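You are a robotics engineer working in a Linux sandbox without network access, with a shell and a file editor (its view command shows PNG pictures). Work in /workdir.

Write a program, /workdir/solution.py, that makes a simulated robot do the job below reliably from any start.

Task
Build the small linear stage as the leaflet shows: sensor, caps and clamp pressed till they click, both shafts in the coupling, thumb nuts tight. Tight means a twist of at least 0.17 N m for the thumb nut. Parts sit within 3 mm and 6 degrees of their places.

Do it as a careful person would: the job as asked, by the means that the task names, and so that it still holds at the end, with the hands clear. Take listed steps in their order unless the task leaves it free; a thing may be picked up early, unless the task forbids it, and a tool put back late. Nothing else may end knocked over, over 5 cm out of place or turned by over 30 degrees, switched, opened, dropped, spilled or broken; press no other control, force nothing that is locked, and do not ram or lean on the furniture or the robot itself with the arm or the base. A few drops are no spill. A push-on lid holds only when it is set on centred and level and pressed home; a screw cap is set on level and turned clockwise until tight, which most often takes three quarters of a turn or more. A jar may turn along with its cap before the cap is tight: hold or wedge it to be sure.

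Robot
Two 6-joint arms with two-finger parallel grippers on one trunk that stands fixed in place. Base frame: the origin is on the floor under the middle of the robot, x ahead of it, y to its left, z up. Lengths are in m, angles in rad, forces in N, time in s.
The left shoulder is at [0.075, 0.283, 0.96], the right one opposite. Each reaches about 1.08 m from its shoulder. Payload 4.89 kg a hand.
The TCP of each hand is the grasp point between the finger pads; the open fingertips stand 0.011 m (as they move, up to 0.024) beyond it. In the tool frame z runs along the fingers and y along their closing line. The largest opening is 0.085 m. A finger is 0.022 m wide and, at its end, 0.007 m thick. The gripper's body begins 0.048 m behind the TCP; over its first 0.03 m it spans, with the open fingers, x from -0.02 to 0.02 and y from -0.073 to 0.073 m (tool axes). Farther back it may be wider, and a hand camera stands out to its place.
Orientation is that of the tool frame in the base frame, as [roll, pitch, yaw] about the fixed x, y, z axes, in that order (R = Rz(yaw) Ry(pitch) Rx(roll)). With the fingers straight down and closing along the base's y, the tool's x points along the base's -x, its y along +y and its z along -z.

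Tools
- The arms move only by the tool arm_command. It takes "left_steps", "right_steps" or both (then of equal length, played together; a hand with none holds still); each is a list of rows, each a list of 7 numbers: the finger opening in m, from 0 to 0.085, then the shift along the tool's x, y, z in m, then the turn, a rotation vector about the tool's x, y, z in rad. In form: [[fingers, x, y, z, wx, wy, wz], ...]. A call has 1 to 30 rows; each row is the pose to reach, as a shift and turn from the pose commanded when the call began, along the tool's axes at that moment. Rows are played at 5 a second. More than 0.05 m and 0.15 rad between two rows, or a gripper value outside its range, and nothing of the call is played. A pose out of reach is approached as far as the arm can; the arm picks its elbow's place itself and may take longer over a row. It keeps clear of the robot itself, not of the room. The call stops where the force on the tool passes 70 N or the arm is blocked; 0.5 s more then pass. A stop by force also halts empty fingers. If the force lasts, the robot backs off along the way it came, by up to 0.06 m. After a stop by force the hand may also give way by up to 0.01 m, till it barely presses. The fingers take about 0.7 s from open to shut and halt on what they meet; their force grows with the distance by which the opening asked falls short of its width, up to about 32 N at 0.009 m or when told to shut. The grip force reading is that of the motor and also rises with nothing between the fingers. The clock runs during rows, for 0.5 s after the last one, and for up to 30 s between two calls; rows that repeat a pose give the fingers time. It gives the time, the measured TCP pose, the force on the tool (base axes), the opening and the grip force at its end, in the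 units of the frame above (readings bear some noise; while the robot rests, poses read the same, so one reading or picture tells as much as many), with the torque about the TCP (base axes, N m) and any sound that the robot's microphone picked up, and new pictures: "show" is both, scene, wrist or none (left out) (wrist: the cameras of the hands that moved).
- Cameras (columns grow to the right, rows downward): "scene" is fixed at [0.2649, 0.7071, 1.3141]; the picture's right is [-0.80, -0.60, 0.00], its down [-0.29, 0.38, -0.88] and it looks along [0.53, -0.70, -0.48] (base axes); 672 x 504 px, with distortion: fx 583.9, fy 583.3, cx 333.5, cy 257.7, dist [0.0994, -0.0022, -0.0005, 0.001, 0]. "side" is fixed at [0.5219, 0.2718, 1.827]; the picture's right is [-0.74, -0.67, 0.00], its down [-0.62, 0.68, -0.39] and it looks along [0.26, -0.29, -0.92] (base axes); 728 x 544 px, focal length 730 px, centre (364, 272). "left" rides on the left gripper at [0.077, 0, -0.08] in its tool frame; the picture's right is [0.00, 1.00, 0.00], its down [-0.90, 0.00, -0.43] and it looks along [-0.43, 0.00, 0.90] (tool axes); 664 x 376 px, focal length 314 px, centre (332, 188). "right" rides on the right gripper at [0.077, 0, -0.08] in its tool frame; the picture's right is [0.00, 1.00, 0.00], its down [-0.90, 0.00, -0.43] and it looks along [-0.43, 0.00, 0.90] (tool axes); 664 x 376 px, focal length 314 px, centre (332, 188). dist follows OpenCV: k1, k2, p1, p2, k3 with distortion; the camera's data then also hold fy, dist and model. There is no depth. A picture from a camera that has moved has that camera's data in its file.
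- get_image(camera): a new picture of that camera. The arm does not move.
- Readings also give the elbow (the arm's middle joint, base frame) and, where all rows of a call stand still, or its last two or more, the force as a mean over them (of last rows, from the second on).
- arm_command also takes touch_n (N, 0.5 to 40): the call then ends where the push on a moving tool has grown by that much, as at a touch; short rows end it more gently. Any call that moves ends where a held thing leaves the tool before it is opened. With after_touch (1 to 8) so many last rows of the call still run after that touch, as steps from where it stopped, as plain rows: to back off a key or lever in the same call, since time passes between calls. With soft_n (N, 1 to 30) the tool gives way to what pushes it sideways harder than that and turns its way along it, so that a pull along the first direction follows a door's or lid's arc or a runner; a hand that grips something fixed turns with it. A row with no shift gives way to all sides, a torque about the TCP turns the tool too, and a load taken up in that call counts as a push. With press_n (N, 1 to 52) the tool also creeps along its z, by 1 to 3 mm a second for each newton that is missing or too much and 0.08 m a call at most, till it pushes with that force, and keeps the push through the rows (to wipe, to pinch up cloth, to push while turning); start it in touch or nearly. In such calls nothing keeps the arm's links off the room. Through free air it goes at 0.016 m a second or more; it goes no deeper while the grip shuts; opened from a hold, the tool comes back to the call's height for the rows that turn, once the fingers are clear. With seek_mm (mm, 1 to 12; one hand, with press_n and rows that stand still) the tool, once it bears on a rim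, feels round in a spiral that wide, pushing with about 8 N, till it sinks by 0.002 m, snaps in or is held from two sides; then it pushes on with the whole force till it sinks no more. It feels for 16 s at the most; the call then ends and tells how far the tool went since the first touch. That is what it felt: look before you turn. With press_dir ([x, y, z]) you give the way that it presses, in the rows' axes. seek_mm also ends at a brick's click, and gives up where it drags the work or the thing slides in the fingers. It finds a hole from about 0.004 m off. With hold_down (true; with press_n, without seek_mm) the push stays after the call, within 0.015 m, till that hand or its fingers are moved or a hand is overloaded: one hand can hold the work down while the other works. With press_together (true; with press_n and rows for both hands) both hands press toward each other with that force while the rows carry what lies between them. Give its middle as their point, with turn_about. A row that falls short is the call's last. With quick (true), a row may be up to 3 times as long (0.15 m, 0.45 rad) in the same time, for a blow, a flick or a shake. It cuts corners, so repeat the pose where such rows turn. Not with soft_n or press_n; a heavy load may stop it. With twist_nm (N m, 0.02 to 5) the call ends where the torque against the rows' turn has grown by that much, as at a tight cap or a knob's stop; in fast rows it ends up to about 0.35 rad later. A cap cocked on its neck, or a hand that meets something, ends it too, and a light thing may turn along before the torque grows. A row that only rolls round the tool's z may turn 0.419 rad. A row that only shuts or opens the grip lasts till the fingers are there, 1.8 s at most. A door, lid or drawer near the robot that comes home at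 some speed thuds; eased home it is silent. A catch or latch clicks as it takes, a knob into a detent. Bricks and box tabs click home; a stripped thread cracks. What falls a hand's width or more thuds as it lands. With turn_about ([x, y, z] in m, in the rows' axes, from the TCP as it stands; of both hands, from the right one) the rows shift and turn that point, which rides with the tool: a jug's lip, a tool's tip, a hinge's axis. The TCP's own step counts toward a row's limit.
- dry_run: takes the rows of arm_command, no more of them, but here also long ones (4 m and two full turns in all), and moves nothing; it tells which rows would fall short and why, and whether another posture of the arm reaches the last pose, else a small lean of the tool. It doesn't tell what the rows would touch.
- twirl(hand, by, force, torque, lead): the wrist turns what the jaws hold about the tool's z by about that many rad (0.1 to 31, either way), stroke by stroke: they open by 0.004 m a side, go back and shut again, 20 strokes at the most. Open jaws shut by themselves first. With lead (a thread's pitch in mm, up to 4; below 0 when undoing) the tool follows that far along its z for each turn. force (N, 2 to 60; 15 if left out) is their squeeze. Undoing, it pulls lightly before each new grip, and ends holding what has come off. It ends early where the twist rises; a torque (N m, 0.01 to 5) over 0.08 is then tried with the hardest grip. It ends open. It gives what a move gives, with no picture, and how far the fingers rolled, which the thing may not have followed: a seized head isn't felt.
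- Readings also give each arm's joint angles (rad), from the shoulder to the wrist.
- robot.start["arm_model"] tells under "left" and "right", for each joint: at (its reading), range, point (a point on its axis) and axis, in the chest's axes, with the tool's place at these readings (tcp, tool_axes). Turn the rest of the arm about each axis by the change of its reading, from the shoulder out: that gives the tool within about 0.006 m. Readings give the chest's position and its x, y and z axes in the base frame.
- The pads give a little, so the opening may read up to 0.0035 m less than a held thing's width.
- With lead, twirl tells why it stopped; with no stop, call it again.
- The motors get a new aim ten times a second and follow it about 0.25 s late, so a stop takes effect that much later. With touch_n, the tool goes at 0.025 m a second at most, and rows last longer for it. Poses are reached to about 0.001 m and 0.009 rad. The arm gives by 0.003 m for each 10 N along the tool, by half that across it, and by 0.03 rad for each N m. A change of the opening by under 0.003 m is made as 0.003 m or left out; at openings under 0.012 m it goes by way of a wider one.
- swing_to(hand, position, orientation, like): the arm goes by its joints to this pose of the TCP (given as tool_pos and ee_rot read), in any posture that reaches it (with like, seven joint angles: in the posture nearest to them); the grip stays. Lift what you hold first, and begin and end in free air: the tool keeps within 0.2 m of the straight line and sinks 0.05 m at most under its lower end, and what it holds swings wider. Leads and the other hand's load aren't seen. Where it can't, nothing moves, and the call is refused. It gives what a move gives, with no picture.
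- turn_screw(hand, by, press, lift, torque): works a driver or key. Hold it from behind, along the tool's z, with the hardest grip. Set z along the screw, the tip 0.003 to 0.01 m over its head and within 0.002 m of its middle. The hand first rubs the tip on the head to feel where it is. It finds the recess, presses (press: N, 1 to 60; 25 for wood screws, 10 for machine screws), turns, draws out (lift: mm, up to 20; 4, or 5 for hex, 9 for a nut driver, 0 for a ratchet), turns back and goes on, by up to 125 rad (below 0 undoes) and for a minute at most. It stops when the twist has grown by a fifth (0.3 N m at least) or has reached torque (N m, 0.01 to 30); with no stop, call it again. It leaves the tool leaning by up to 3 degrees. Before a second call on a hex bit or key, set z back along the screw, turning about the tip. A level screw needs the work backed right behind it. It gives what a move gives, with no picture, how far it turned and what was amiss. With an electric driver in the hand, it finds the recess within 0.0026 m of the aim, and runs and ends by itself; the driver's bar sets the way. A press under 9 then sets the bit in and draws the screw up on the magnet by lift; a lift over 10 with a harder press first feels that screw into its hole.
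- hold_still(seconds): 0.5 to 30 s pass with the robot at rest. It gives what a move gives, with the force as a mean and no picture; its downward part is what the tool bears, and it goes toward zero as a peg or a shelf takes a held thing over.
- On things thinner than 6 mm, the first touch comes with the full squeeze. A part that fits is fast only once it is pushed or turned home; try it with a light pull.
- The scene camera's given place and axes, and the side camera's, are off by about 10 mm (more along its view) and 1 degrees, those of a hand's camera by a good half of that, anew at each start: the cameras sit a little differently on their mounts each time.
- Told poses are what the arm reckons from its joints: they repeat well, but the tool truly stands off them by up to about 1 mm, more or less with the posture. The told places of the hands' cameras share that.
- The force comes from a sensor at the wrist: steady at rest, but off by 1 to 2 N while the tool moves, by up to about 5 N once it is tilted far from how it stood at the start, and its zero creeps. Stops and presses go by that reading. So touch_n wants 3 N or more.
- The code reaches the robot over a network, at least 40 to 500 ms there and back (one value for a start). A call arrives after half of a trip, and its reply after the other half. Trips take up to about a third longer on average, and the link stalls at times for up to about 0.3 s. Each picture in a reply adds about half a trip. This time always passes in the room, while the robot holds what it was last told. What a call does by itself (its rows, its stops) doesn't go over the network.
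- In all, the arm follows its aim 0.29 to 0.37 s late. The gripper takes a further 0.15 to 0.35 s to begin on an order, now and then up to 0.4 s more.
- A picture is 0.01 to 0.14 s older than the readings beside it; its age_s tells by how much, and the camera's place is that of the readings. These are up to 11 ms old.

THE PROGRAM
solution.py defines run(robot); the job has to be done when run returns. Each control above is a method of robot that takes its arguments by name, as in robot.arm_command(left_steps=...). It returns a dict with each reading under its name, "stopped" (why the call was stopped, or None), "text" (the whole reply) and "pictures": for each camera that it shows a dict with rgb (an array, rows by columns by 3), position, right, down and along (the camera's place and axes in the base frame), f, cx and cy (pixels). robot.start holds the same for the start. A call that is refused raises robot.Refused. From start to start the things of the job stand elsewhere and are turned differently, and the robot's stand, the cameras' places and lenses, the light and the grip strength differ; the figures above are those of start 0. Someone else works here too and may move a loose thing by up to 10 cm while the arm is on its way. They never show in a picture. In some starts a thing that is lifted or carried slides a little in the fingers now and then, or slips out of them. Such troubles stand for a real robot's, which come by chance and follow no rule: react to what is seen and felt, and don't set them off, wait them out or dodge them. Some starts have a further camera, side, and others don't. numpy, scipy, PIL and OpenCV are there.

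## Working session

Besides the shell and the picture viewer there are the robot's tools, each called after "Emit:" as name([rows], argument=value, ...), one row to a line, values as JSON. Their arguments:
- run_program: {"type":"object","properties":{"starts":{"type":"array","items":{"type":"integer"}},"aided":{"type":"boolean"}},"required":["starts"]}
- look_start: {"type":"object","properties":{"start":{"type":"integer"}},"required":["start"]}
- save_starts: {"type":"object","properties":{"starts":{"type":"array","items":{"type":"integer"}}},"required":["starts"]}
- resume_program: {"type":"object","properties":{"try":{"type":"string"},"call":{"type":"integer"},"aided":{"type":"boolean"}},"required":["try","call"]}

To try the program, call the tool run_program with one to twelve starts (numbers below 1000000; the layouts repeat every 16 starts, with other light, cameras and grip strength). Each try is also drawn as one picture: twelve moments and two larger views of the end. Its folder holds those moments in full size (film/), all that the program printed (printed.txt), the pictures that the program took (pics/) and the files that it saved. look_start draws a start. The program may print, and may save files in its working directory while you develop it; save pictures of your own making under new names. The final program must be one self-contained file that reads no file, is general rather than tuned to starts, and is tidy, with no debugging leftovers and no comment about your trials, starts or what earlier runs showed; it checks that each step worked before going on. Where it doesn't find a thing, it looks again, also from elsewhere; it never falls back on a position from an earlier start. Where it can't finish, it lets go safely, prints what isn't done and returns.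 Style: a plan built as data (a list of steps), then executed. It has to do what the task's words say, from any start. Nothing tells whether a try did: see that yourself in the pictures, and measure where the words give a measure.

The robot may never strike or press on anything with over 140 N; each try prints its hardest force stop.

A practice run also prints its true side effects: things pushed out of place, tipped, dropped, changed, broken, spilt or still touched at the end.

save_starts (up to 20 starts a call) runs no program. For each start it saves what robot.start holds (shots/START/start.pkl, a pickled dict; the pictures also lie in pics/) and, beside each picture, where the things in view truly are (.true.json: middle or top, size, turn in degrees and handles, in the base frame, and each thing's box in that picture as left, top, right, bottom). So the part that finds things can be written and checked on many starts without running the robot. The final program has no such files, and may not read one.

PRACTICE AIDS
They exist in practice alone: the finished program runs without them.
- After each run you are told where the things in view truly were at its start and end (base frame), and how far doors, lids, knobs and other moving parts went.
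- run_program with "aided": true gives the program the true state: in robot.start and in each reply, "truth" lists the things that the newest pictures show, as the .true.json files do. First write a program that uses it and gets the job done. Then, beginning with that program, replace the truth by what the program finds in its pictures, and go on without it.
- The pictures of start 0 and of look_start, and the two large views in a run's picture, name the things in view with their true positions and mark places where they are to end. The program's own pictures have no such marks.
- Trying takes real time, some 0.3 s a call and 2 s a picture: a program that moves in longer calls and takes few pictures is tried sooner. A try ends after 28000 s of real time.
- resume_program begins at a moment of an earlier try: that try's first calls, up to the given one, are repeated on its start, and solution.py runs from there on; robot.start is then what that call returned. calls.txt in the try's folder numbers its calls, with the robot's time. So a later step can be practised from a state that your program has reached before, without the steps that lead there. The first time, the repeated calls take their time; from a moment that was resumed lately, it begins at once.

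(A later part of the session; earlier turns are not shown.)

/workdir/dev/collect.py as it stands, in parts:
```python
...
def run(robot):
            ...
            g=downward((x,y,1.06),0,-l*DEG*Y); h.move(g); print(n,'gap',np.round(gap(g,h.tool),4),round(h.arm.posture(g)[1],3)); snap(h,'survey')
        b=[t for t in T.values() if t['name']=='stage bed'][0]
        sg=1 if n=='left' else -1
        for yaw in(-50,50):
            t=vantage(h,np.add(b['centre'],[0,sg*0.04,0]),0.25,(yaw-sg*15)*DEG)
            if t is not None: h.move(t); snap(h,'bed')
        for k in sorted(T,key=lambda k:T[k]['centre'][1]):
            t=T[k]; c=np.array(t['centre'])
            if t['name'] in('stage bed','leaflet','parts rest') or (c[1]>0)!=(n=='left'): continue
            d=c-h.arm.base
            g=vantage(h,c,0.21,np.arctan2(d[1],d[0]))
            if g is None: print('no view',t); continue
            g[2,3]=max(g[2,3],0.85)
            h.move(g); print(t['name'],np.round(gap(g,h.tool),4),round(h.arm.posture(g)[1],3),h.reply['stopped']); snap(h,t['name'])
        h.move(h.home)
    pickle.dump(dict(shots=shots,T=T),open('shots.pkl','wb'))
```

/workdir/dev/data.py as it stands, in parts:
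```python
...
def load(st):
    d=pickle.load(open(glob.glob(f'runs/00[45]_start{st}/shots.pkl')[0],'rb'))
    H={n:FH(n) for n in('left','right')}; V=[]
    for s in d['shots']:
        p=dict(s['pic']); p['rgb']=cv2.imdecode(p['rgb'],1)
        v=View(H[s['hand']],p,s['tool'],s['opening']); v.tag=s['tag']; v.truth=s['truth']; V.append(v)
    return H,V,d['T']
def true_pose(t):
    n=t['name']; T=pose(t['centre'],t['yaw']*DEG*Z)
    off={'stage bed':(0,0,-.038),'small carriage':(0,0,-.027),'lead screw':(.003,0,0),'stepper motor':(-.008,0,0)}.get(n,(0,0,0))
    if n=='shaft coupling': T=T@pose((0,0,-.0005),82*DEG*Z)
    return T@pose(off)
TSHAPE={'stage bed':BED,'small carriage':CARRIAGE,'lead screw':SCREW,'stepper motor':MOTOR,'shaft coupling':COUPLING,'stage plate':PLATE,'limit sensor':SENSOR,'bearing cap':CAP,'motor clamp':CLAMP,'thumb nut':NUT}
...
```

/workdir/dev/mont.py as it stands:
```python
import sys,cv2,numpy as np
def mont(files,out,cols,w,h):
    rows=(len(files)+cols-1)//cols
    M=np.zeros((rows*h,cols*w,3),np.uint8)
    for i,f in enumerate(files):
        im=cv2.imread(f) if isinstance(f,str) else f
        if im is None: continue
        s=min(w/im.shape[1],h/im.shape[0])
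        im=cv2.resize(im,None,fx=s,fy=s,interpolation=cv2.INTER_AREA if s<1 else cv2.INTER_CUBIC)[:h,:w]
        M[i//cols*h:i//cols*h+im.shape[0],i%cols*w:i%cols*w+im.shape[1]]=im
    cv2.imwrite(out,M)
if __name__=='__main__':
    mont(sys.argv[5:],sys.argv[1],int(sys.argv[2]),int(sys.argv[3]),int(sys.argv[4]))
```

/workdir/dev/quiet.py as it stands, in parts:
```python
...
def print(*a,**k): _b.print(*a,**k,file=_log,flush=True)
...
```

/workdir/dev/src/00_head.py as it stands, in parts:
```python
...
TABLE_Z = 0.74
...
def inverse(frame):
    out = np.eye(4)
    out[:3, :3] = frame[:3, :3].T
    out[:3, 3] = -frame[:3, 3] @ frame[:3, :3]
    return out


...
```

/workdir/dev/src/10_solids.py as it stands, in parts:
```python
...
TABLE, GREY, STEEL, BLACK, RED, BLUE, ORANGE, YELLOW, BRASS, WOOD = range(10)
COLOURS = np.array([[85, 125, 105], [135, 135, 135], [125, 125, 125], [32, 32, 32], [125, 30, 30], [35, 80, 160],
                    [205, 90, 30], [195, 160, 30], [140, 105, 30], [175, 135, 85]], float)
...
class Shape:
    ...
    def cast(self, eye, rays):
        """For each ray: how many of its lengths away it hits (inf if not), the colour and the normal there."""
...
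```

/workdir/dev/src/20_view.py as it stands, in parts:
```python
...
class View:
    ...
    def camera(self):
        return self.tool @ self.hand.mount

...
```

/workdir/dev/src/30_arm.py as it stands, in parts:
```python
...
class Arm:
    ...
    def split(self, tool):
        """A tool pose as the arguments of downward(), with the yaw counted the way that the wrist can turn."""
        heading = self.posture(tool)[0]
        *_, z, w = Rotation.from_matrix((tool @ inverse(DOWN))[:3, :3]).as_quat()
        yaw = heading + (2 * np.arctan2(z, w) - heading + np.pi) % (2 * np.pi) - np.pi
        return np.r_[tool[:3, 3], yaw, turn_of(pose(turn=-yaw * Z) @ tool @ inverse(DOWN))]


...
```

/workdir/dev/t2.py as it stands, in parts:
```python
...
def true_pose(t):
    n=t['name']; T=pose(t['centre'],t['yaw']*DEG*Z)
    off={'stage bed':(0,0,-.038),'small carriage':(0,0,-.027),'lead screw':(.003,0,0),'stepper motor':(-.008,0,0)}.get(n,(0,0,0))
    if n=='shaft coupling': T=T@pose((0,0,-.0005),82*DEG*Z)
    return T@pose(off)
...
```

```bash
cd /workdir && cat runs/008*/log.txt | cut -c1-600
```

```text
limit sensor bed [817.  14. 740.] [(array([121.55, -27.13,  51.  ]), 91.0, 0)] open 0.0139 F [ 0.4  0.2 -0.1]
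  goal [ 792.12 -107.45  800.  ]
   # 18 arm_command {'touch_n': 4} [ 792.4 -108.1  806.8] [0.1, -0.4, 1.0] [0.05, 0.04, 0.01] 0.0139 | right joints allow a turn about the tool's z of: [2.793, -3.142] stopped in row 6 (right hand): the force on the tool changed by as much as was asked; the commanded pose now lies on the row's line, as far along as the tool got ["right joints allow a turn about the tool's z of"]
   # 19 arm_command {'press_n': 25, 'seek_mm': 3} [ 792.3 -107.7  800.6] [-0.2, -0.4, 3.4] [0.06, 0.01, 0.0] 0.0139 | right joints allow a turn about the tool's z of: [2.793, -3.142] the right tool went since the first touch: [-0.0001, 0.0003, -0.0059] heard: snap stopped in row 8 (right hand): it sank and bears again, or is held from two sides; the commanded pose is now the measured one ["right joints allow a turn about the tool's z of", 'the right tool went since the first touch', 'heard']
  relaxed [ 0.1 -0.3  0.5] [ 0.38 -0.02  0.01]
limit sensor bed [817.  14. 740.] [(array([121.55, -27.13,  35.  ]), 91.0, 0)] open 0.0259 F [ 0.   0.1 -0.5]
small carriage bed [817.  14. 740.] [(array([54.03,  1.06, 63.  ]), -89.0, 1)] open 0.0499 F [-0.3  0.  -1.7]
  goal [817.94 -39.99 797.  ]
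   # 35 arm_command {'touch_n': 4} [818.1 -39.9 802.8] [0.2, 0.1, -1.4] [-0.01, 0.03, 0.01] 0.0499 | right joints allow a turn about the tool's z of: [2.618, -3.316] stopped in row 6 (right hand): the force on the tool changed by as much as was asked; the commanded pose now lies on the row's line, as far along as the tool got ["right joints allow a turn about the tool's z of"]
   # 36 arm_command {'press_n': 8, 'seek_mm': 3} [816.6 -37.4 797. ] [6.2, -4.3, 4.3] [0.17, -0.05, -0.13] 0.0499 | right joints allow a turn about the tool's z of: [2.793, -3.316] the right tool went since the first touch: [-0.0015, 0.0021, -0.0003] ["right joints allow a turn about the tool's z of", 'the right tool went since the first touch']
  relaxed [ 4.5 -2.2  4.9] [-1.61  3.19 -1.37]
small carriage bed [816.  14. 740.] [(array([51.01,  0.11, 47.  ]), -88.0, 0)] open 0.0629 F [ 0.5 -0.3 -0.1]
lead screw bed [816.  14. 740.] [(array([ 57.01,   0.01, 144.  ]), 91.0, 0)] open 0.0096 F [ 0.3  0.  -1.5]
  goal [817.64 -79.99 801.  ]
   # 53 arm_command {'touch_n': 4} [817.9 -80.  867. ] [0.3, -0.4, -1.3] [-0.03, 0.04, 0.01] 0.0096 | left joints allow a turn about the tool's z of: [1.92, -4.189] ["left joints allow a turn about the tool's z of"]
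   # 54 arm_command {'press_n': 8, 'seek_mm': 3} [815.2 -77.4 802.1] [-2.4, -4.8, 8.3] [-0.02, 0.07, -0.22] 0.0101 | left joints allow a turn about the tool's z of: [1.92, -4.189] the left tool went since the first touch: [-0.0023, 0.0022, -0.0009] ["left joints allow a turn about the tool's z of", 'the left tool went since the first touch']
  relaxed [-2.3 -2.5  2.8] [-3.45  4.37  1.53]
lead screw bed [814.  12. 740.] [(array([51.01,  0.11, 49.  ]), 91.0, 4)] open 0.0216 F [0.4 0.5 0.2]
bearing cap bed [814.  12. 740.] [(array([-35.99,   0.63,  74.  ]), 91.0, 0), (array([328.69, -20.74,   8.  ]), 85.0, 0)] open 0.0161 F [ 0.2  0.1 -0.2]
  goal [813.35  48.99 817.4 ]
   # 71 arm_command {'touch_n': 4} [813.2  49.  824.1] [0.6, -0.1, 1.1] [0.04, 0.07, 0.01] 0.0161 | right joints allow a turn about the tool's z of: [2.618, -3.316] stopped in row 6 (right hand): the force on the tool changed by as much as was asked; the commanded pose now lies on the row's line, as far along as the tool got ["right joints allow a turn about the tool's z of"]
   # 72 arm_command {'press_n': 25, 'seek_mm': 3} [814.1  51.4 823.8] [-5.1, -2.8, 7.1] [0.06, 0.24, 0.07] 0.0161 | right joints allow a turn about the tool's z of: [2.618, -3.316] the right tool went since the first touch: [0.0007, 0.0025, 0.0] ["right joints allow a turn about the tool's z of", 'the right tool went since the first touch']
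  relaxed [-4.4 -2.3  3.7] [0.87 2.81 5.73]
bearing cap bed [815.  14. 740.] [(array([-37.01,  -0.35,  65.  ]), 91.0, 2), (array([330.67, -21.77,   8.  ]), 85.0, 0)] open 0.0281 F [ 0.4  0.5 -0.2]
bearing cap bed [815.  14. 740.] [(array([-37.01,  -0.35,  65.  ]), 91.0, 2), (array([160.05,   1.21,  74.  ]), 91.0, 1)] open 0.0161 F [ 0.3 -0.1  0.2]
  goal [ 817.77 -144.98  817.4 ]
   # 88 arm_command {'touch_n': 4} [ 817.3 -145.3  825.7] [-0.5, 0.7, 0.3] [0.04, 0.08, 0.02] 0.0161 | right joints allow a turn about the tool's z of: [2.793, -3.142] stopped in row 5 (right hand): the force on the tool changed by as much as was asked; the commanded pose now lies on the row's line, as far along as the tool got ["right joints allow a turn about the tool's z of"]
   # 89 arm_command {'press_n': 25, 'seek_mm': 3} [ 818.5 -142.7  819. ] [-4.8, -1.5, 8.0] [0.0, 0.1, 0.04] 0.0161 | right joints allow a turn about the tool's z of: [2.793, -3.142] the right tool went since the first touch: [0.0014, 0.0025, 0.0] ["right joints allow a turn about the tool's z of", 'the right tool went since the first touch']
  relaxed [-4.   0.2  4.3] [0.84 2.05 0.74]
bearing cap bed [816.  16. 740.] [(array([-35.99,   0.63,  64.  ]), 92.0, 9), (array([159.03,   0.22,  60.  ]), 91.0, 0)] open 0.0281 F [ 0.2  0.1 -0.3]
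shaft coupling bed [816.  16. 740.] [(array([-83.99,   1.47,  67.  ]), -21.0, 90)] open 0.0211 F [-0.3  0.5 -0.3]
  goal [814.53  99.99 805.  ]
   # 106 arm_command {'touch_n': 4} [816.2 100.6 804.6] [0.2, 0.3, -1.1] [-0.05, 0.02, -0.01] 0.0211 | left joints allow a turn about the tool's z of: [1.745, -4.363] ["left joints allow a turn about the tool's z of"]
shaft coupling bed [816.  16. 740.] [(array([-83.99,   1.47,  48.  ]), -21.0, 90)] open 0.0211 F [ 0.2  0.3 -1.1]
   # 108 arm_command {'touch_n': 4} [816.2  76.4 804.4] [-0.3, 1.2, 0.1] [0.06, -0.01, -0.02] 0.0211 | left joints allow a turn about the tool's z of: [1.745, -4.189] ["left joints allow a turn about the tool's z of"]
shaft coupling bed [816.  16. 740.] [(array([-59.99,   1.05,  51.  ]), -44.0, 90)] open 0.0211 F [-0.3  1.2  0.1]
   # 110 arm_command {'press_n': 8, 'seek_mm': 3, 'press_dir': [-0.9999999999999999, 1.3588895079909498e-18, 1.224646799147353e-16]} [817.2  34.6 805.6] [0.0, 6.1, 0.8] [0.03, -0.1, -0.01] 0.0211 | left joints allow a turn about the tool's z of: [1.745, -4.189] the left tool went since the first touch: [0.001, -0.0415, 0.0008] ["left joints allow a turn about the tool's z of", 'the left tool went since the first touch']
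shaft coupling bed [816. -25. 740.] [(array([-59.97,   2.05,  51.  ]), 93.0, 93)] open 0.0211 F [0.  6.1 0.8]
shaft coupling bed [816. -25. 740.] [(array([-60.97,   2.06,  31.  ]), 179.0, 90)] open 0.0331 F [-0.1 -0.6 -0.3]
stepper motor bed [816. -25. 740.] [(array([-128.  ,    1.23,   99.  ]), -89.0, 2)] open 0.042 F [-0.2  0.8 -4.1]
  goal [813.26 131.98 808.  ]
   # 126 arm_command {'touch_n': 4} [814.2 132.5 810.5] [-0.6, -0.3, -4.0] [0.12, -0.06, -0.02] 0.042 | left joints allow a turn about the tool's z of: [4.712, -1.222] stopped in row 20 (left hand): the force on the tool changed by as much as was asked; the commanded pose now lies on the row's line, as far along as the tool got ["left joints allow a turn about the tool's z of"]
   # 127 arm_command {'press_n': 8, 'seek_mm': 3} [812.4 134.4 807.9] [3.0, -2.8, 4.0] [-0.04, 0.14, 0.19] 0.042 | left joints allow a turn about the tool's z of: [4.887, -1.222] the left tool went since the first touch: [-0.0021, 0.0016, -0.0019] ["left joints allow a turn about the tool's z of", 'the left tool went since the first touch']
  relaxed [ 1.8 -0.8  2.6] [-2.06  3.55  0.33]
stepper motor bed [817. -24. 740.] [(array([-129.03,   -0.75,   46.  ]), -87.0, 0)] open 0.042 F [ 1.8 -0.8  2.6]
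   # 130 arm_command {'touch_n': 6} [812.3 130.5 808.2] [1.8, -2.4, 1.1] [0.13, 0.03, 0.09] 0.042 | left joints allow a turn about the tool's z of: [4.887, -1.222] stopped in row 5 (left hand): the force on the tool changed by as much as was asked; the commanded pose now lies on the row's line, as far along as the tool got ["left joints allow a turn about the tool's z of"]
stepper motor bed [817. -24. 740.] [(array([-124.03,   -0.84,   46.  ]), -87.0, 0)] open 0.042 F [ 1.8 -2.4  1.1]
   # 132 arm_command {'press_n': 8, 'seek_mm': 3, 'press_dir': [0.9992792051763745, 0.036374292113625535, 0.010861904773348172]} [812.6  92.8 811.7] [-0.1, 1.7, -2.2] [-0.11, -0.08, 0.01] 0.042 | left joints allow a turn about the tool's z of: [4.887, -1.047] the left tool went since the first touch: [-0.0001, -0.0145, 0.0035] stopped in row 8 (left hand): it sank and bears again, or is held from two sides; the commanded pose is now the measured one ["left joints allow a turn about the tool's z of", 'the left tool went since the first touch']
stepper motor bed [816. -37. 740.] [(array([-102.02,   -0.22,   46.  ]), -88.0, 0)] open 0.0545 F [0.2 0.6 0.3]
motor clamp bed [816. -37. 740.] [(array([ 62.77, 100.92,   8.  ]), 145.0, 0)] open 0.0 F [ 0.3 -0.2 -0.8]
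  goal [814.06  73.98 834.  ]
   # 147 arm_command {'touch_n': 4} [814.4  73.7 832.4] [-1.2, 0.1, 0.5] [-0.01, -0.19, 0.0] 0.0 | left joints allow a turn about the tool's z of: [3.316, -2.618] ["left joints allow a turn about the tool's z of"]
   # 148 arm_command {'press_n': 25, 'seek_mm': 3} [813.6  71.8 830.8] [3.5, 0.0, 5.6] [0.02, -0.08, -0.01] 0.0 | left joints allow a turn about the tool's z of: [3.316, -2.618] the left tool went since the first touch: [-0.0009, -0.002, 0.0001] ["left joints allow a turn about the tool's z of", 'the left tool went since the first touch']
  relaxed [1.7 0.4 3.7] [-2.11 -2.17 -3.22]
motor clamp bed [816. -37. 740.] [(array([ 62.77, 100.92,   8.  ]), 145.0, 0)] open 0.0281 F [ 0.   1.  -0.2]
stage plate bed [816. -37. 740.] [(array([ 41.05,   2.28, 144.  ]), -88.0, 0)] open 0.0581 F [-0.2  0.8 -0.7]
  goal [816.94 -90.99 818.  ]
   # 164 arm_command {'touch_n': 4} [819.6 -78.6 874.7] [-0.3, 0.3, -1.0] [-0.06, -0.06, -0.02] 0.0581 | left joints allow a turn about the tool's z of: [1.92, -4.014] ["left joints allow a turn about the tool's z of"]
   # 165 arm_command {'press_n': 8, 'seek_mm': 3} [818.7 -76.2 833.5] [-2.0, -1.9, 5.5] [-0.15, 0.06, -0.03] 0.0581 | left joints allow a turn about the tool's z of: [1.92, -4.014] the left tool went since the first touch: [-0.0012, 0.0026, 0.0] ["left joints allow a turn about the tool's z of", 'the left tool went since the first touch']
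  relaxed [-1.7 -0.7  3. ] [ 0.83 14.91 15.42]
stage plate bed [816. -37. 740.] [(array([25.36, 20.56, 61.  ]), -91.0, 7)] open 0.0701 F [ 0.2  0.3 -0.8]
thumb nut bed [816. -37. 740.] [(array([ 36.66, -19.64,  85.  ]), -22.0, 0), (array([203.62, -23.56,   9.  ]), 176.0, 0)] open 0.0211 F [ 0.4  0.  -0.8]
  goal [796.63 -73.34 837.  ]
   # 182 arm_command {'touch_n': 3} [796.9 -73.7 842.8] [0.4, 0.1, 0.6] [0.0, 0.1, 0.02] 0.0211 | right joints allow a turn about the tool's z of: [3.142, -2.793] stopped in row 7 (right hand): the force on the tool changed by as much as was asked; the commanded pose now lies on the row's line, as far along as the tool got ["right joints allow a turn about the tool's z of"]
thumb nut bed [816. -37. 740.] [(array([ 36.66, -19.64,  77.  ]), -22.0, 0), (array([203.62, -23.56,   9.  ]), 176.0, 0)] open 0.0211 F [0.4 0.1 0.6]
   # 184 twirl {'hand': 'right', 'by': 31, 'force': 20, 'torque': 0.22, 'lead': 1.0} [795.8 -74.2 839.2] [0.5, -0.2, 0.0] [0.04, 0.08, 0.01] 0.0 | fingers rolled: 2.793 strokes: 2 stopped: the grip shut on nothing ['fingers rolled', 'strokes']
thumb nut bed [816. -37. 740.] [(array([ 203.25, -216.58,   11.  ]), -129.0, 93), (array([203.62, -23.56,   9.  ]), 176.0, 0)] open 0.0 F [ 0.5 -0.2  0. ]
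   # 186 twirl {'hand': 'right', 'by': 31, 'force': 20, 'torque': 0.22, 'lead': 1.0} [795.8 -74.2 839.2] [0.6, -0.1, 0.0] [0.03, 0.1, 0.01] 0.0 | fingers rolled: 0.0 strokes: 0 stopped: the jaws are shut, and hold nothing ['fingers rolled', 'strokes']
thumb nut bed [816. -37. 740.] [(array([ 203.25, -216.58,   11.  ]), -129.0, 93), (array([203.62, -23.56,   9.  ]), 176.0, 0)] open 0.0 F [ 0.6 -0.1  0. ]
thumb nut bed [816. -37. 740.] [(array([ 203.25, -216.58,   11.  ]), -129.0, 93), (array([203.62, -23.56,   9.  ]), 176.0, 0)] open 0.0341 F [ 0.3  0.2 -0.4]
   # 193 arm_command {} [ 796.9 -240.8  786.9] [-8.8, -3.7, 32.6] [1.32, -0.15, 0.26] 0.0427 | right joints allow a turn about the tool's z of: [2.793, -3.142] heard: snap ["right joints allow a turn about the tool's z of", 'heard']
   # 196 arm_command {} [ 796.1 -240.7  789.7] [0.1, 0.3, -0.5] [-0.03, 0.03, -0.02] 0.0 | right joints allow a turn about the tool's z of: [2.793, -3.142] stopped in row 3 (right hand): the held thing left the tool; the commanded pose is now the measured one ["right joints allow a turn about the tool's z of"]
thumb nut bed [816. -37. 740.] [(array([ 203.25, -216.58,   11.  ]), -129.0, 93), (array([199.6 , -24.49,   9.  ]), 177.0, 0)] open 0.0 F [ 0.3  0.1 -0.1]
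  goal [ 837.25 -108.64  837.  ]
   # 202 arm_command {'touch_n': 3} [ 836.8 -108.1  838.2] [0.3, -0.2, 0.0] [0.02, 0.05, 0.01] 0.0 | right joints allow a turn about the tool's z of: [3.142, -2.793] ["right joints allow a turn about the tool's z of"]
thumb nut bed [816. -37. 740.] [(array([ 203.25, -216.58,   11.  ]), -129.0, 93), (array([199.6 , -24.49,   9.  ]), 177.0, 0)] open 0.0 F [ 0.3 -0.2  0. ]
   # 204 twirl {'hand': 'right', 'by': 31, 'force': 20, 'torque': 0.22, 'lead': 1.0} [ 836.8 -108.1  838.3] [0.2, -0.1, 0.1] [0.02, 0.04, 0.02] 0.0 | fingers rolled: 0.0 strokes: 0 stopped: the jaws are shut, and hold nothing ['fingers rolled', 'strokes']
thumb nut bed [816. -37. 740.] [(array([ 203.25, -216.58,   11.  ]), -129.0, 93), (array([199.6 , -24.49,   9.  ]), 177.0, 0)] open 0.0 F [ 0.2 -0.1  0.1]
   # 206 twirl {'hand': 'right', 'by': 31, 'force': 20, 'torque': 0.22, 'lead': 1.0} [ 836.8 -108.1  838.3] [0.1, 0.1, 0.2] [-0.01, 0.04, 0.01] 0.0 | fingers rolled: 0.0 strokes: 0 stopped: the jaws are shut, and hold nothing ['fingers rolled', 'strokes']
thumb nut bed [816. -37. 740.] [(array([ 203.25, -216.58,   11.  ]), -129.0, 93), (array([199.6 , -24.49,   9.  ]), 177.0, 0)] open 0.0 F [0.1 0.1 0.2]
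thumb nut bed [816. -37. 740.] [(array([ 203.25, -216.58,   11.  ]), -129.0, 93), (array([199.6 , -24.49,   9.  ]), 177.0, 0)] open 0.0341 F [-0.1 -0.4 -0.8]
```

```bash
cd /workdir && cat > dev/v2.py <<'EOF'
exec(open('dev/data.py').read())
d=pickle.load(open(glob.glob(f'runs/{sys.argv[1]}*/shots.pkl')[0],'rb'))
S=d['shots']; print([(i,s['tag']) for i,s in enumerate(S)] if len(sys.argv)<3 else '')
idx=[int(a) for a in sys.argv[2:]] or [i+1 for i,s in enumerate(S) if s['tag'].startswith('over')]
mont([(255*(cv2.imdecode(S[i]['pic']['rgb'],1)[:,:,::-1]/255)**.75).astype(np.uint8) for i in idx],'dev/m1.png',3,664,376)
EOF
python3 dev/v2.py 008
```

```text
[(0, 'survey'), (1, 'survey'), (2, 'pre limit sensor'), (3, 'held limit sensor'), (4, 'over limit sensor'), (5, 'limit sensor'), (6, 'limit sensor'), (7, 'pre small carriage'), (8, 'held small carriage'), (9, 'over small carriage'), (10, 'small carriage'), (11, 'small carriage'), (12, 'pre lead screw'), (13, 'held lead screw'), (14, 'over lead screw'), (15, 'lead screw'), (16, 'lead screw'), (17, 'pre bearing cap'), (18, 'held bearing cap'), (19, 'over bearing cap'), (20, 'bearing cap'), (21, 'bearing cap'), (22, 'pre bearing cap'), (23, 'held bearing cap'), (24, 'over bearing cap'), (25, 'bearing cap'), (26, 'bearing cap'), (27, 'pre shaft coupling'), (28, 'held shaft coupling'), (29, 'over shaft coupling'), (30, 'shaft coupling'), (31, 'shaft coupling'), (32, 'shaft coupling'), (33, 'shaft coupling'), (34, 'shaft coupling'), (35, 'pre stepper motor'), (36, 'held stepper motor'), (37, 'over stepper motor'), (38, 'stepper motor'), (39, 'stepper motor'), (40, 'stepper motor'), (41, 'stepper motor'), (42, 'pre motor clamp'), (43, 'held motor clamp'), (44, 'over motor clamp'), (45, 'motor clamp'), (46, 'motor clamp'), (47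, 'pre stage plate'), (48, 'held stage plate'), (49, 'over stage plate'), (50, 'stage plate'), (51, 'stage plate'), (52, 'pre thumb nut'), (53, 'held thumb nut'), (54, 'over thumb nut'), (55, 'thumb nut'), (56, 'thumb nut'), (57, 'thumb nut'), (58, 'thumb nut'), (59, 'thumb nut'), (60, 'pre thumb nut'), (61, 'held thumb nut'), (62, 'over thumb nut'), (63, 'thumb nut'), (64, 'thumb nut'), (65, 'thumb nut'), (66, 'thumb nut'), (67, 'thumb nut')]
```

View /workdir/dev/m1.png

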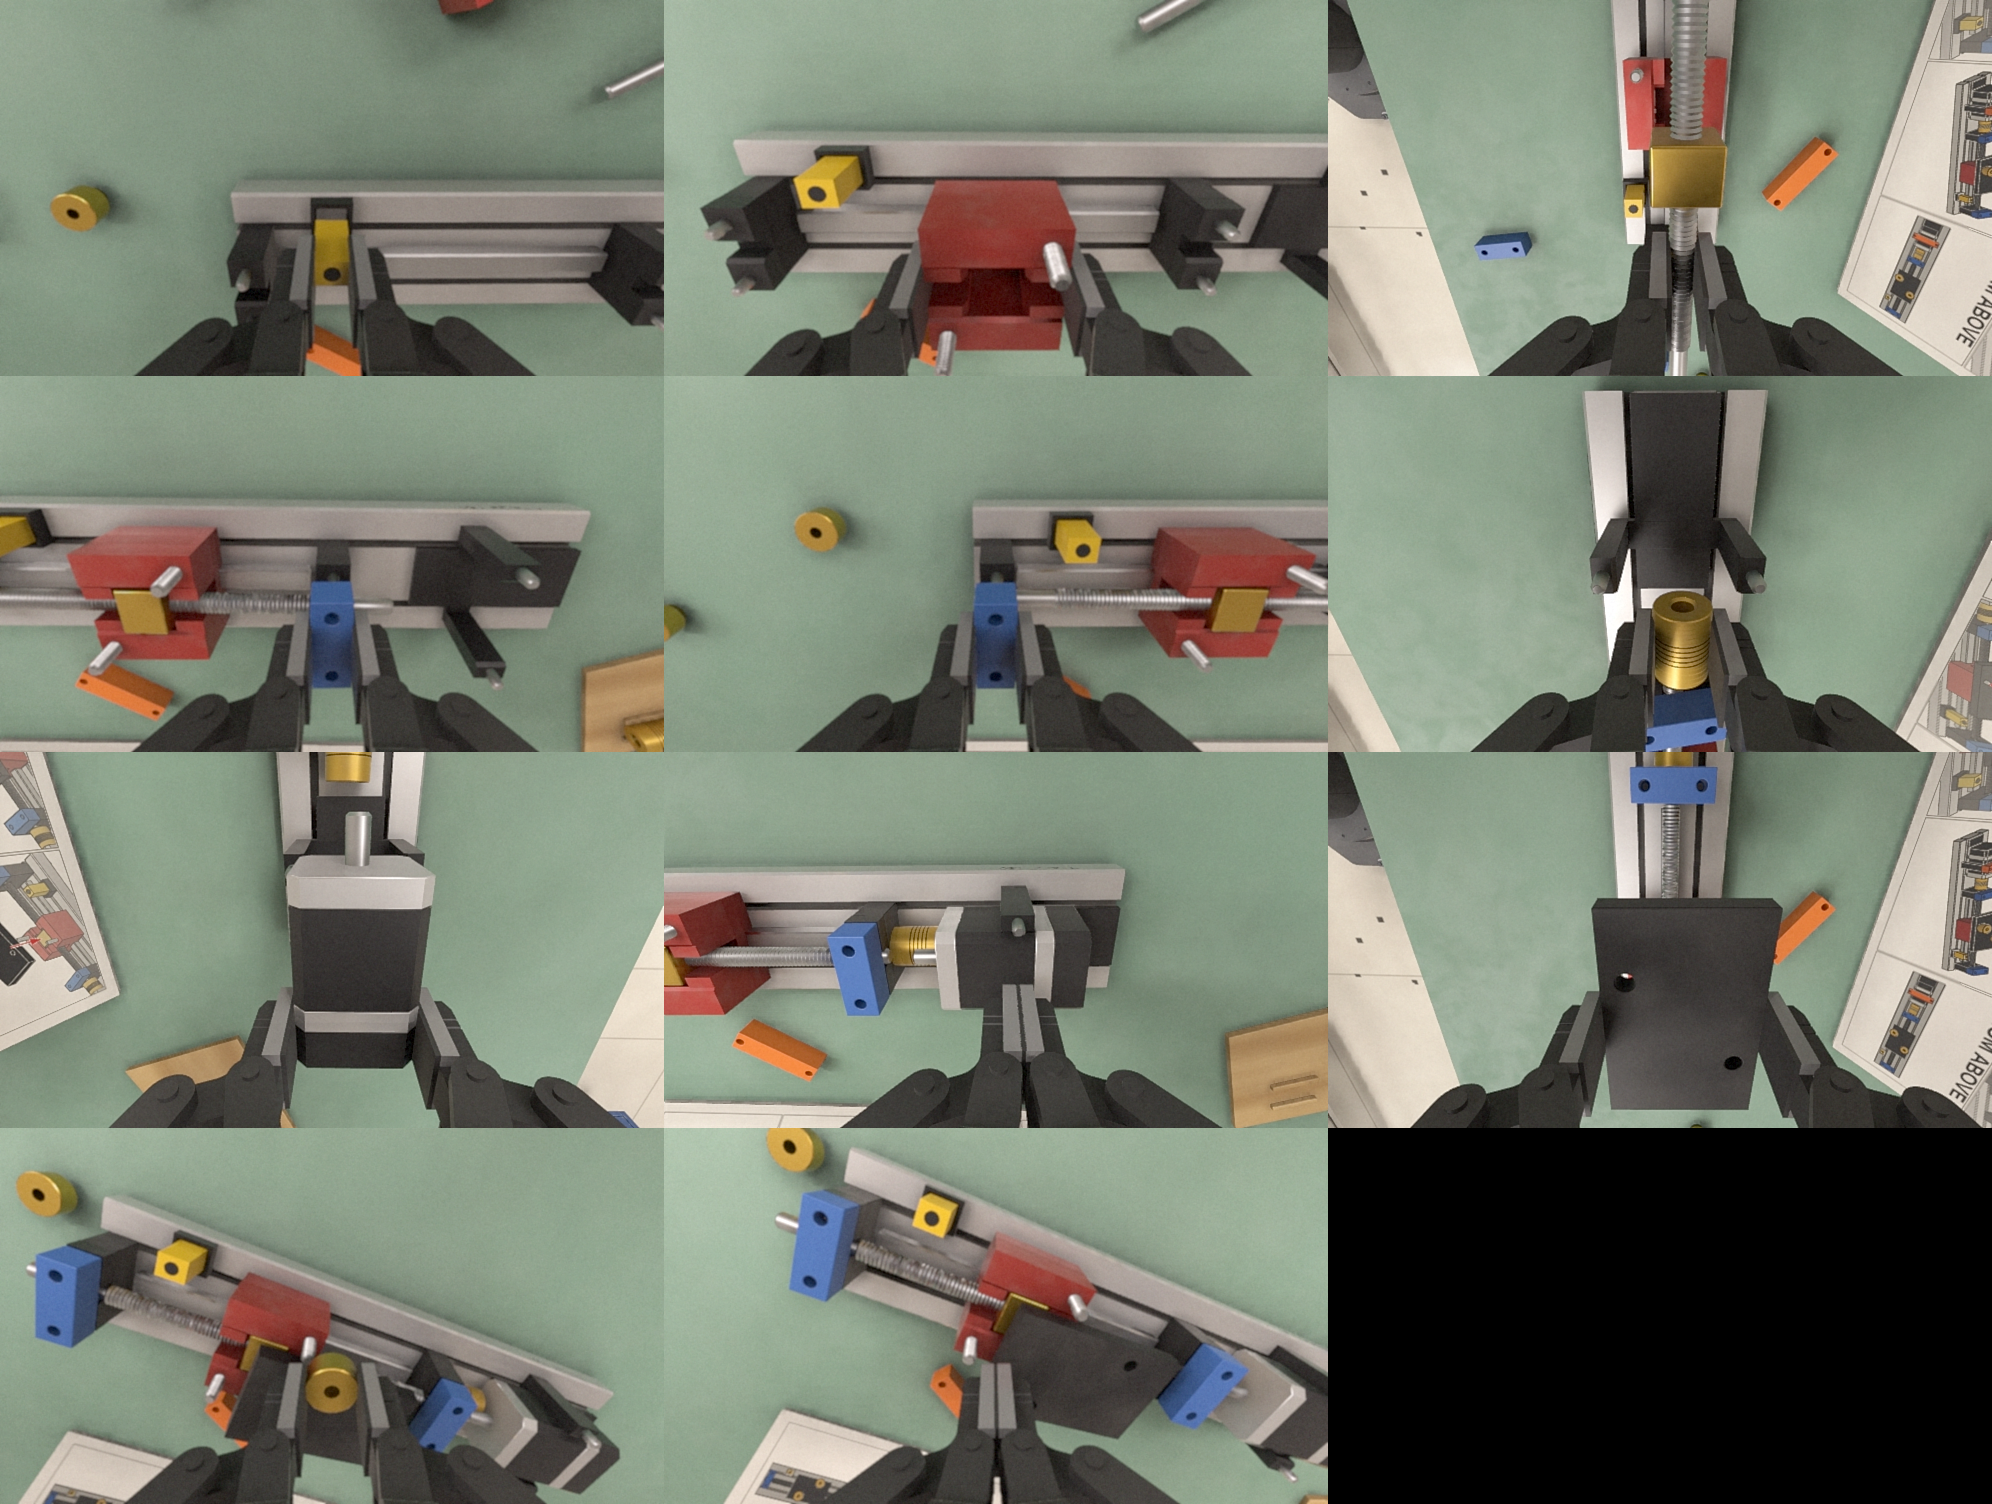

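```bash
cd /workdir
cat > dev/col.py <<'EOF'
exec(open('dev/data.py').read())
M=pickle.load(open('dev/mounts.pkl','rb'))
rng=np.random.default_rng(0); out=[]
for st in range(16,32):
    H,V,T=load(st)
    for n,h in H.items(): h.mount=M[st,n]
    tab={n:[] for n in H}
    for v in V:
        px=np.stack(np.meshgrid(np.arange(0,664,2),np.arange(0,230,2)),-1); rays=np.c_[((px-v.centre)/v.focal).reshape(-1,2),np.ones(px.size//2)]
        lab=np.full(len(rays),-1); best=np.full(len(rays),np.inf); kind=np.zeros(len(rays),int)
        d=rays@v.camera[:3,:3].T; P=v.camera[:3,3]+d*((TABLE_Z-v.camera[2,3])/d[:,2:])
        lab[(P[:,0]>.62)&(P[:,0]<.96)&(P[:,1]>-.5)&(P[:,1]<.18)]=0
        for t in v.truth:
            if t['name'] in TSHAPE:
                C=inverse(true_pose(t))@v.camera; r,c,_=TSHAPE[t['name']].cast(C[:3,3],rays@C[:3,:3].T); m=r<best; best[m]=r[m]; lab[m]=c[m]
        lab=lab.reshape(px.shape[:2]); im=cv2.GaussianBlur(v.image,(0,0),.8)[:230:2,::2]
        g=(im[...,1]>im[...,0]*1.06)&(im[...,1]>im[...,2]*1.0)&(im[...,1]>40)
        ref=np.median(im[lab==0],0) if (lab==0).sum()>3000 else np.median(im[g],0); tab[v.hand.name].append(ref)
        for c in range(9):
            m=cv2.erode((lab==c).astype(np.uint8),np.ones((3,3)))>0
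            if m.any():
                p=im[m]; p=p[rng.choice(len(p),min(len(p),60))]/ref*COLOURS[0]; out.append(np.c_[p,np.full(len(p),c),np.full(len(p),st)])
    for n in H:
        a=np.array(tab[n]); print(st,n[0],np.median(a,0).round(),'G range',a[:,1].min().round(),a[:,1].max().round(),'r/g',np.ptp(a[:,0]/a[:,1]).round(3),'b/g',np.ptp(a[:,2]/a[:,1]).round(3))
o=np.vstack(out); np.save('dev/col.npy',o)
hsv=cv2.cvtColor(o[None,:,:3].astype(np.float32),cv2.COLOR_RGB2HSV)[0]; hsv[:,0]=(hsv[:,0]+40)%360-40
for c,n in enumerate('TABLE GREY STEEL BLACK RED BLUE ORANGE YELLOW BRASS'.split()):
    m=o[:,3]==c; print(n,np.median(o[m,:3],0).round(),*[np.percentile(hsv[m,k],[1,5,50,95,99]) for k in range(3)])
EOF
python3 dev/col.py
```

```text
16 l [ 82. 110.  92.] G range 102.0 122.0 r/g 0.021 b/g 0.012
16 r [78. 95. 77.] G range 82.0 104.0 r/g 0.015 b/g 0.01
17 l [128. 161. 136.] G range 142.0 181.0 r/g 0.01 b/g 0.007
17 r [ 89. 112.  94.] G range 101.0 125.0 r/g 0.01 b/g 0.004
18 l [ 82. 108.  93.] G range 99.0 115.0 r/g 0.01 b/g 0.012
18 r [ 85. 105.  86.] G range 89.0 117.0 r/g 0.015 b/g 0.012
19 l [122. 145. 115.] G range 127.0 158.0 r/g 0.015 b/g 0.02
19 r [ 99. 129. 107.] G range 113.0 142.0 r/g 0.014 b/g 0.012
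20 l [ 83. 105.  89.] G range 93.0 113.0 r/g 0.013 b/g 0.01
20 r [ 78. 101.  88.] G range 92.0 117.0 r/g 0.011 b/g 0.012
21 l [ 80. 104.  89.] G range 98.0 111.0 r/g 0.016 b/g 0.011
21 r [73. 89. 70.] G range 84.0 103.0 r/g 0.01 b/g 0.009
22 l [119. 153. 126.] G range 146.0 170.0 r/g 0.009 b/g 0.021
22 r [104. 136. 115.] G range 123.0 149.0 r/g 0.013 b/g 0.011
23 l [ 85. 106.  88.] G range 88.0 114.0 r/g 0.043 b/g 0.05
23 r [ 79. 103.  90.] G range 86.0 113.0 r/g 0.02 b/g 0.014
24 l [ 81. 101.  85.] G range 88.0 116.0 r/g 0.025 b/g 0.014
24 r [75. 94. 82.] G range 82.0 101.0 r/g 0.017 b/g 0.013
25 l [ 87. 101.  78.] G range 90.0 112.0 r/g 0.03 b/g 0.039
25 r [78. 96. 78.] G range 89.0 100.0 r/g 0.024 b/g 0.014
26 l [ 91. 107.  83.] G range 96.0 114.0 r/g 0.039 b/g 0.062
26 r [ 94. 105.  81.] G range 88.0 115.0 r/g 0.038 b/g 0.02
27 l [112. 135. 102.] G range 128.0 154.0 r/g 0.068 b/g 0.101
27 r [115. 141. 114.] G range 131.0 163.0 r/g 0.036 b/g 0.008
28 l [102. 133. 114.] G range 116.0 141.0 r/g 0.016 b/g 0.018
28 r [ 89. 118. 103.] G range 103.0 128.0 r/g 0.012 b/g 0.011
29 l [ 91. 110.  91.] G range 104.0 117.0 r/g 0.019 b/g 0.006
29 r [ 89. 109.  89.] G range 91.0 129.0 r/g 0.017 b/g 0.014
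30 l [ 81. 102.  86.] G range 97.0 116.0 r/g 0.009 b/g 0.009
30 r [ 79. 101.  84.] G range 89.0 104.0 r/g 0.015 b/g 0.011
31 l [ 84. 106.  90.] G range 99.0 114.0 r/g 0.015 b/g 0.008
31 r [81. 99. 84.] G range 87.0 108.0 r/g 0.015 b/g 0.009
TABLE [ 85. 125. 105.] [ 55.32 146.94 150.2  153.26 160.38] [0.29 0.3  0.32 0.34 0.36] [ 67.2   92.45 125.5  144.17 151.52]
GREY [102. 117. 111.] [138.57 144.19 156.4  169.82 187.55] [0.1  0.11 0.13 0.25 0.28] [ 57.26  74.42 117.51 171.76 216.89]
STEEL [ 90. 105. 100.] [117.34 143.05 162.09 178.79 183.74] [0.1  0.12 0.15 0.24 0.3 ] [ 42.53  63.56 105.16 203.78 234.13]
BLACK [24. 28. 26.] [ 40.85  89.54 154.92 186.5  219.4 ] [0.05 0.08 0.14 0.33 0.92] [ 7.87 13.43 28.14 49.03 72.87]
RED [72. 34. 28.] [ 0.65  2.37  5.55 18.54 46.3 ] [0.28 0.46 0.67 0.89 0.95] [ 23.14  32.41  72.12 131.95 165.33]
BLUE [ 39.  76. 134.] [208.61 211.7  216.46 217.63 218.08] [0.59 0.65 0.71 0.77 0.79] [ 49.59  62.38 134.2  165.47 177.08]
ORANGE [160.  87.  32.] [22.68 23.75 25.63 28.57 30.5 ] [0.55 0.66 0.79 0.87 0.9 ] [ 70.55  84.47 160.2  185.53 195.23]
YELLOW [137. 129.  24.] [52.74 53.55 55.7  59.28 62.38] [0.56 0.68 0.82 0.9  0.91] [ 75.8   86.89 137.2  175.6  186.29]
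BRASS [108.  96.  33.] [45.52 48.01 51.62 75.48 87.34] [0.37 0.51 0.69 0.78 0.83] [ 44.14  61.05 107.66 200.67 267.64]
```

```bash
cd /workdir && cat > dev/v3.py <<'EOF'
exec(open('dev/data.py').read())
for st in range(16,32):
    H,V,T=load(st); first={}
    for v in V:
        for t in v.truth:
            if t['name'] in('bearing cap','thumb nut'): continue
            if t['name'] in first and np.abs(np.subtract(first[t['name']]['centre'],t['centre'])).max()>.003: print('   moved',t['name'],first[t['name']]['centre'],first[t['name']]['yaw'],t['centre'],t['yaw'],v.tag,V.index(v))
            first[t['name']]=t
    print(st,[(t['name'][:5],t['centre'][:2],t['yaw'],t['size'] if t['name']=='leaflet' else '') for t in T.values() if t['name'] in('leaflet','stage bed','parts rest')],len(T))
EOF
python3 dev/v3.py; python3 - <<'EOF'
import cv2,glob,sys
sys.path.insert(0,'/workdir/dev')
from mont import mont
f=sorted(glob.glob('/workdir/runs/008*/film/*'))
print(len(f),cv2.imread(f[0]).shape)
mont(f[1:10:2]+f[-1:],'/workdir/dev/m1.png',3,660,495)
EOF
```

```text
16 [('stage', [0.881, -0.032], -92.0, ''), ('parts', [0.929, 0.32], -63.0, ''), ('leafl', [1.082, -0.075], -95.0, [0.42, 0.193, 0.265])] 14
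17 [('stage', [0.817, 0.039], -79.0, ''), ('leafl', [1.109, 0.045], -91.0, [0.42, 0.193, 0.265]), ('parts', [0.904, 0.347], -73.0, '')] 14
   moved leaflet [1.031, -0.061, 0.873] -93.0 [1.043, -0.048, 0.873] -91.0 thumb nut 7
18 [('stage', [0.834, -0.014], -88.0, ''), ('parts', [0.826, 0.331], -80.0, ''), ('leafl', [1.043, -0.048], -91.0, [0.42, 0.193, 0.265])] 14
19 [('stage', [0.817, 0.014], -89.0, ''), ('parts', [0.917, 0.347], -69.0, ''), ('leafl', [1.08, -0.013], -90.0, [0.42, 0.193, 0.265])] 14
20 [('stage', [0.813, -0.057], -88.0, ''), ('parts', [0.922, 0.271], -93.0, ''), ('leafl', [1.098, -0.154], -91.0, [0.42, 0.193, 0.265])] 14
21 [('stage', [0.831, 0.038], 92.0, ''), ('leafl', [1.103, -0.008], -89.0, [0.42, 0.193, 0.265]), ('parts', [0.901, 0.339], -96.0, '')] 14
22 [('stage', [0.813, -0.046], -83.0, ''), ('leafl', [1.1, -0.094], -93.0, [0.42, 0.193, 0.265]), ('parts', [0.977, 0.281], -88.0, '')] 14
23 [('stage', [0.831, -0.167], -89.0, ''), ('parts', [0.928, 0.144], -104.0, ''), ('leafl', [1.109, -0.226], -90.0, [0.42, 0.193, 0.265])] 14
24 [('stage', [0.848, 0.003], -87.0, ''), ('leafl', [1.113, 0.009], -90.0, [0.42, 0.193, 0.265]), ('parts', [0.95, 0.364], -119.0, '')] 14
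   moved stage bed [0.874, -0.179, 0.778] -91.0 [0.796, -0.209, 0.778] -93.0 motor clamp 17
25 [('stage', [0.796, -0.209], -93.0, ''), ('parts', [0.919, 0.178], -91.0, ''), ('leafl', [1.077, -0.181], -88.0, [0.42, 0.193, 0.265])] 14
   moved stage bed [0.885, -0.2, 0.778] -90.0 [0.873, -0.279, 0.778] -90.0 bearing cap 11
26 [('stage', [0.873, -0.279], -90.0, ''), ('parts', [0.854, 0.159], -116.0, ''), ('leafl', [1.148, -0.197], -90.0, [0.42, 0.193, 0.265])] 14
27 [('stage', [0.846, -0.091], -90.0, ''), ('leafl', [1.101, -0.113], -91.0, [0.42, 0.193, 0.265]), ('parts', [0.834, 0.201], -88.0, '')] 14
28 [('stage', [0.865, -0.152], -89.0, ''), ('parts', [0.898, 0.296], -107.0, ''), ('leafl', [1.104, -0.05], -90.0, [0.42, 0.193, 0.265])] 14
29 [('stage', [0.836, -0.019], -90.0, ''), ('parts', [0.817, 0.325], -93.0, ''), ('leafl', [1.092, 0.062], -92.0, [0.42, 0.193, 0.265])] 14
30 [('stage', [0.806, -0.201], -85.0, ''), ('leafl', [1.086, -0.23], -86.0, [0.42, 0.193, 0.265]), ('parts', [0.986, 0.126], -68.0, '')] 14
31 [('stage', [0.865, 0.027], -119.0, ''), ('parts', [0.855, 0.351], -116.0, ''), ('leafl', [1.102, 0.011], -88.0, [0.42, 0.193, 0.265])] 14
12 (400, 640, 3)
```

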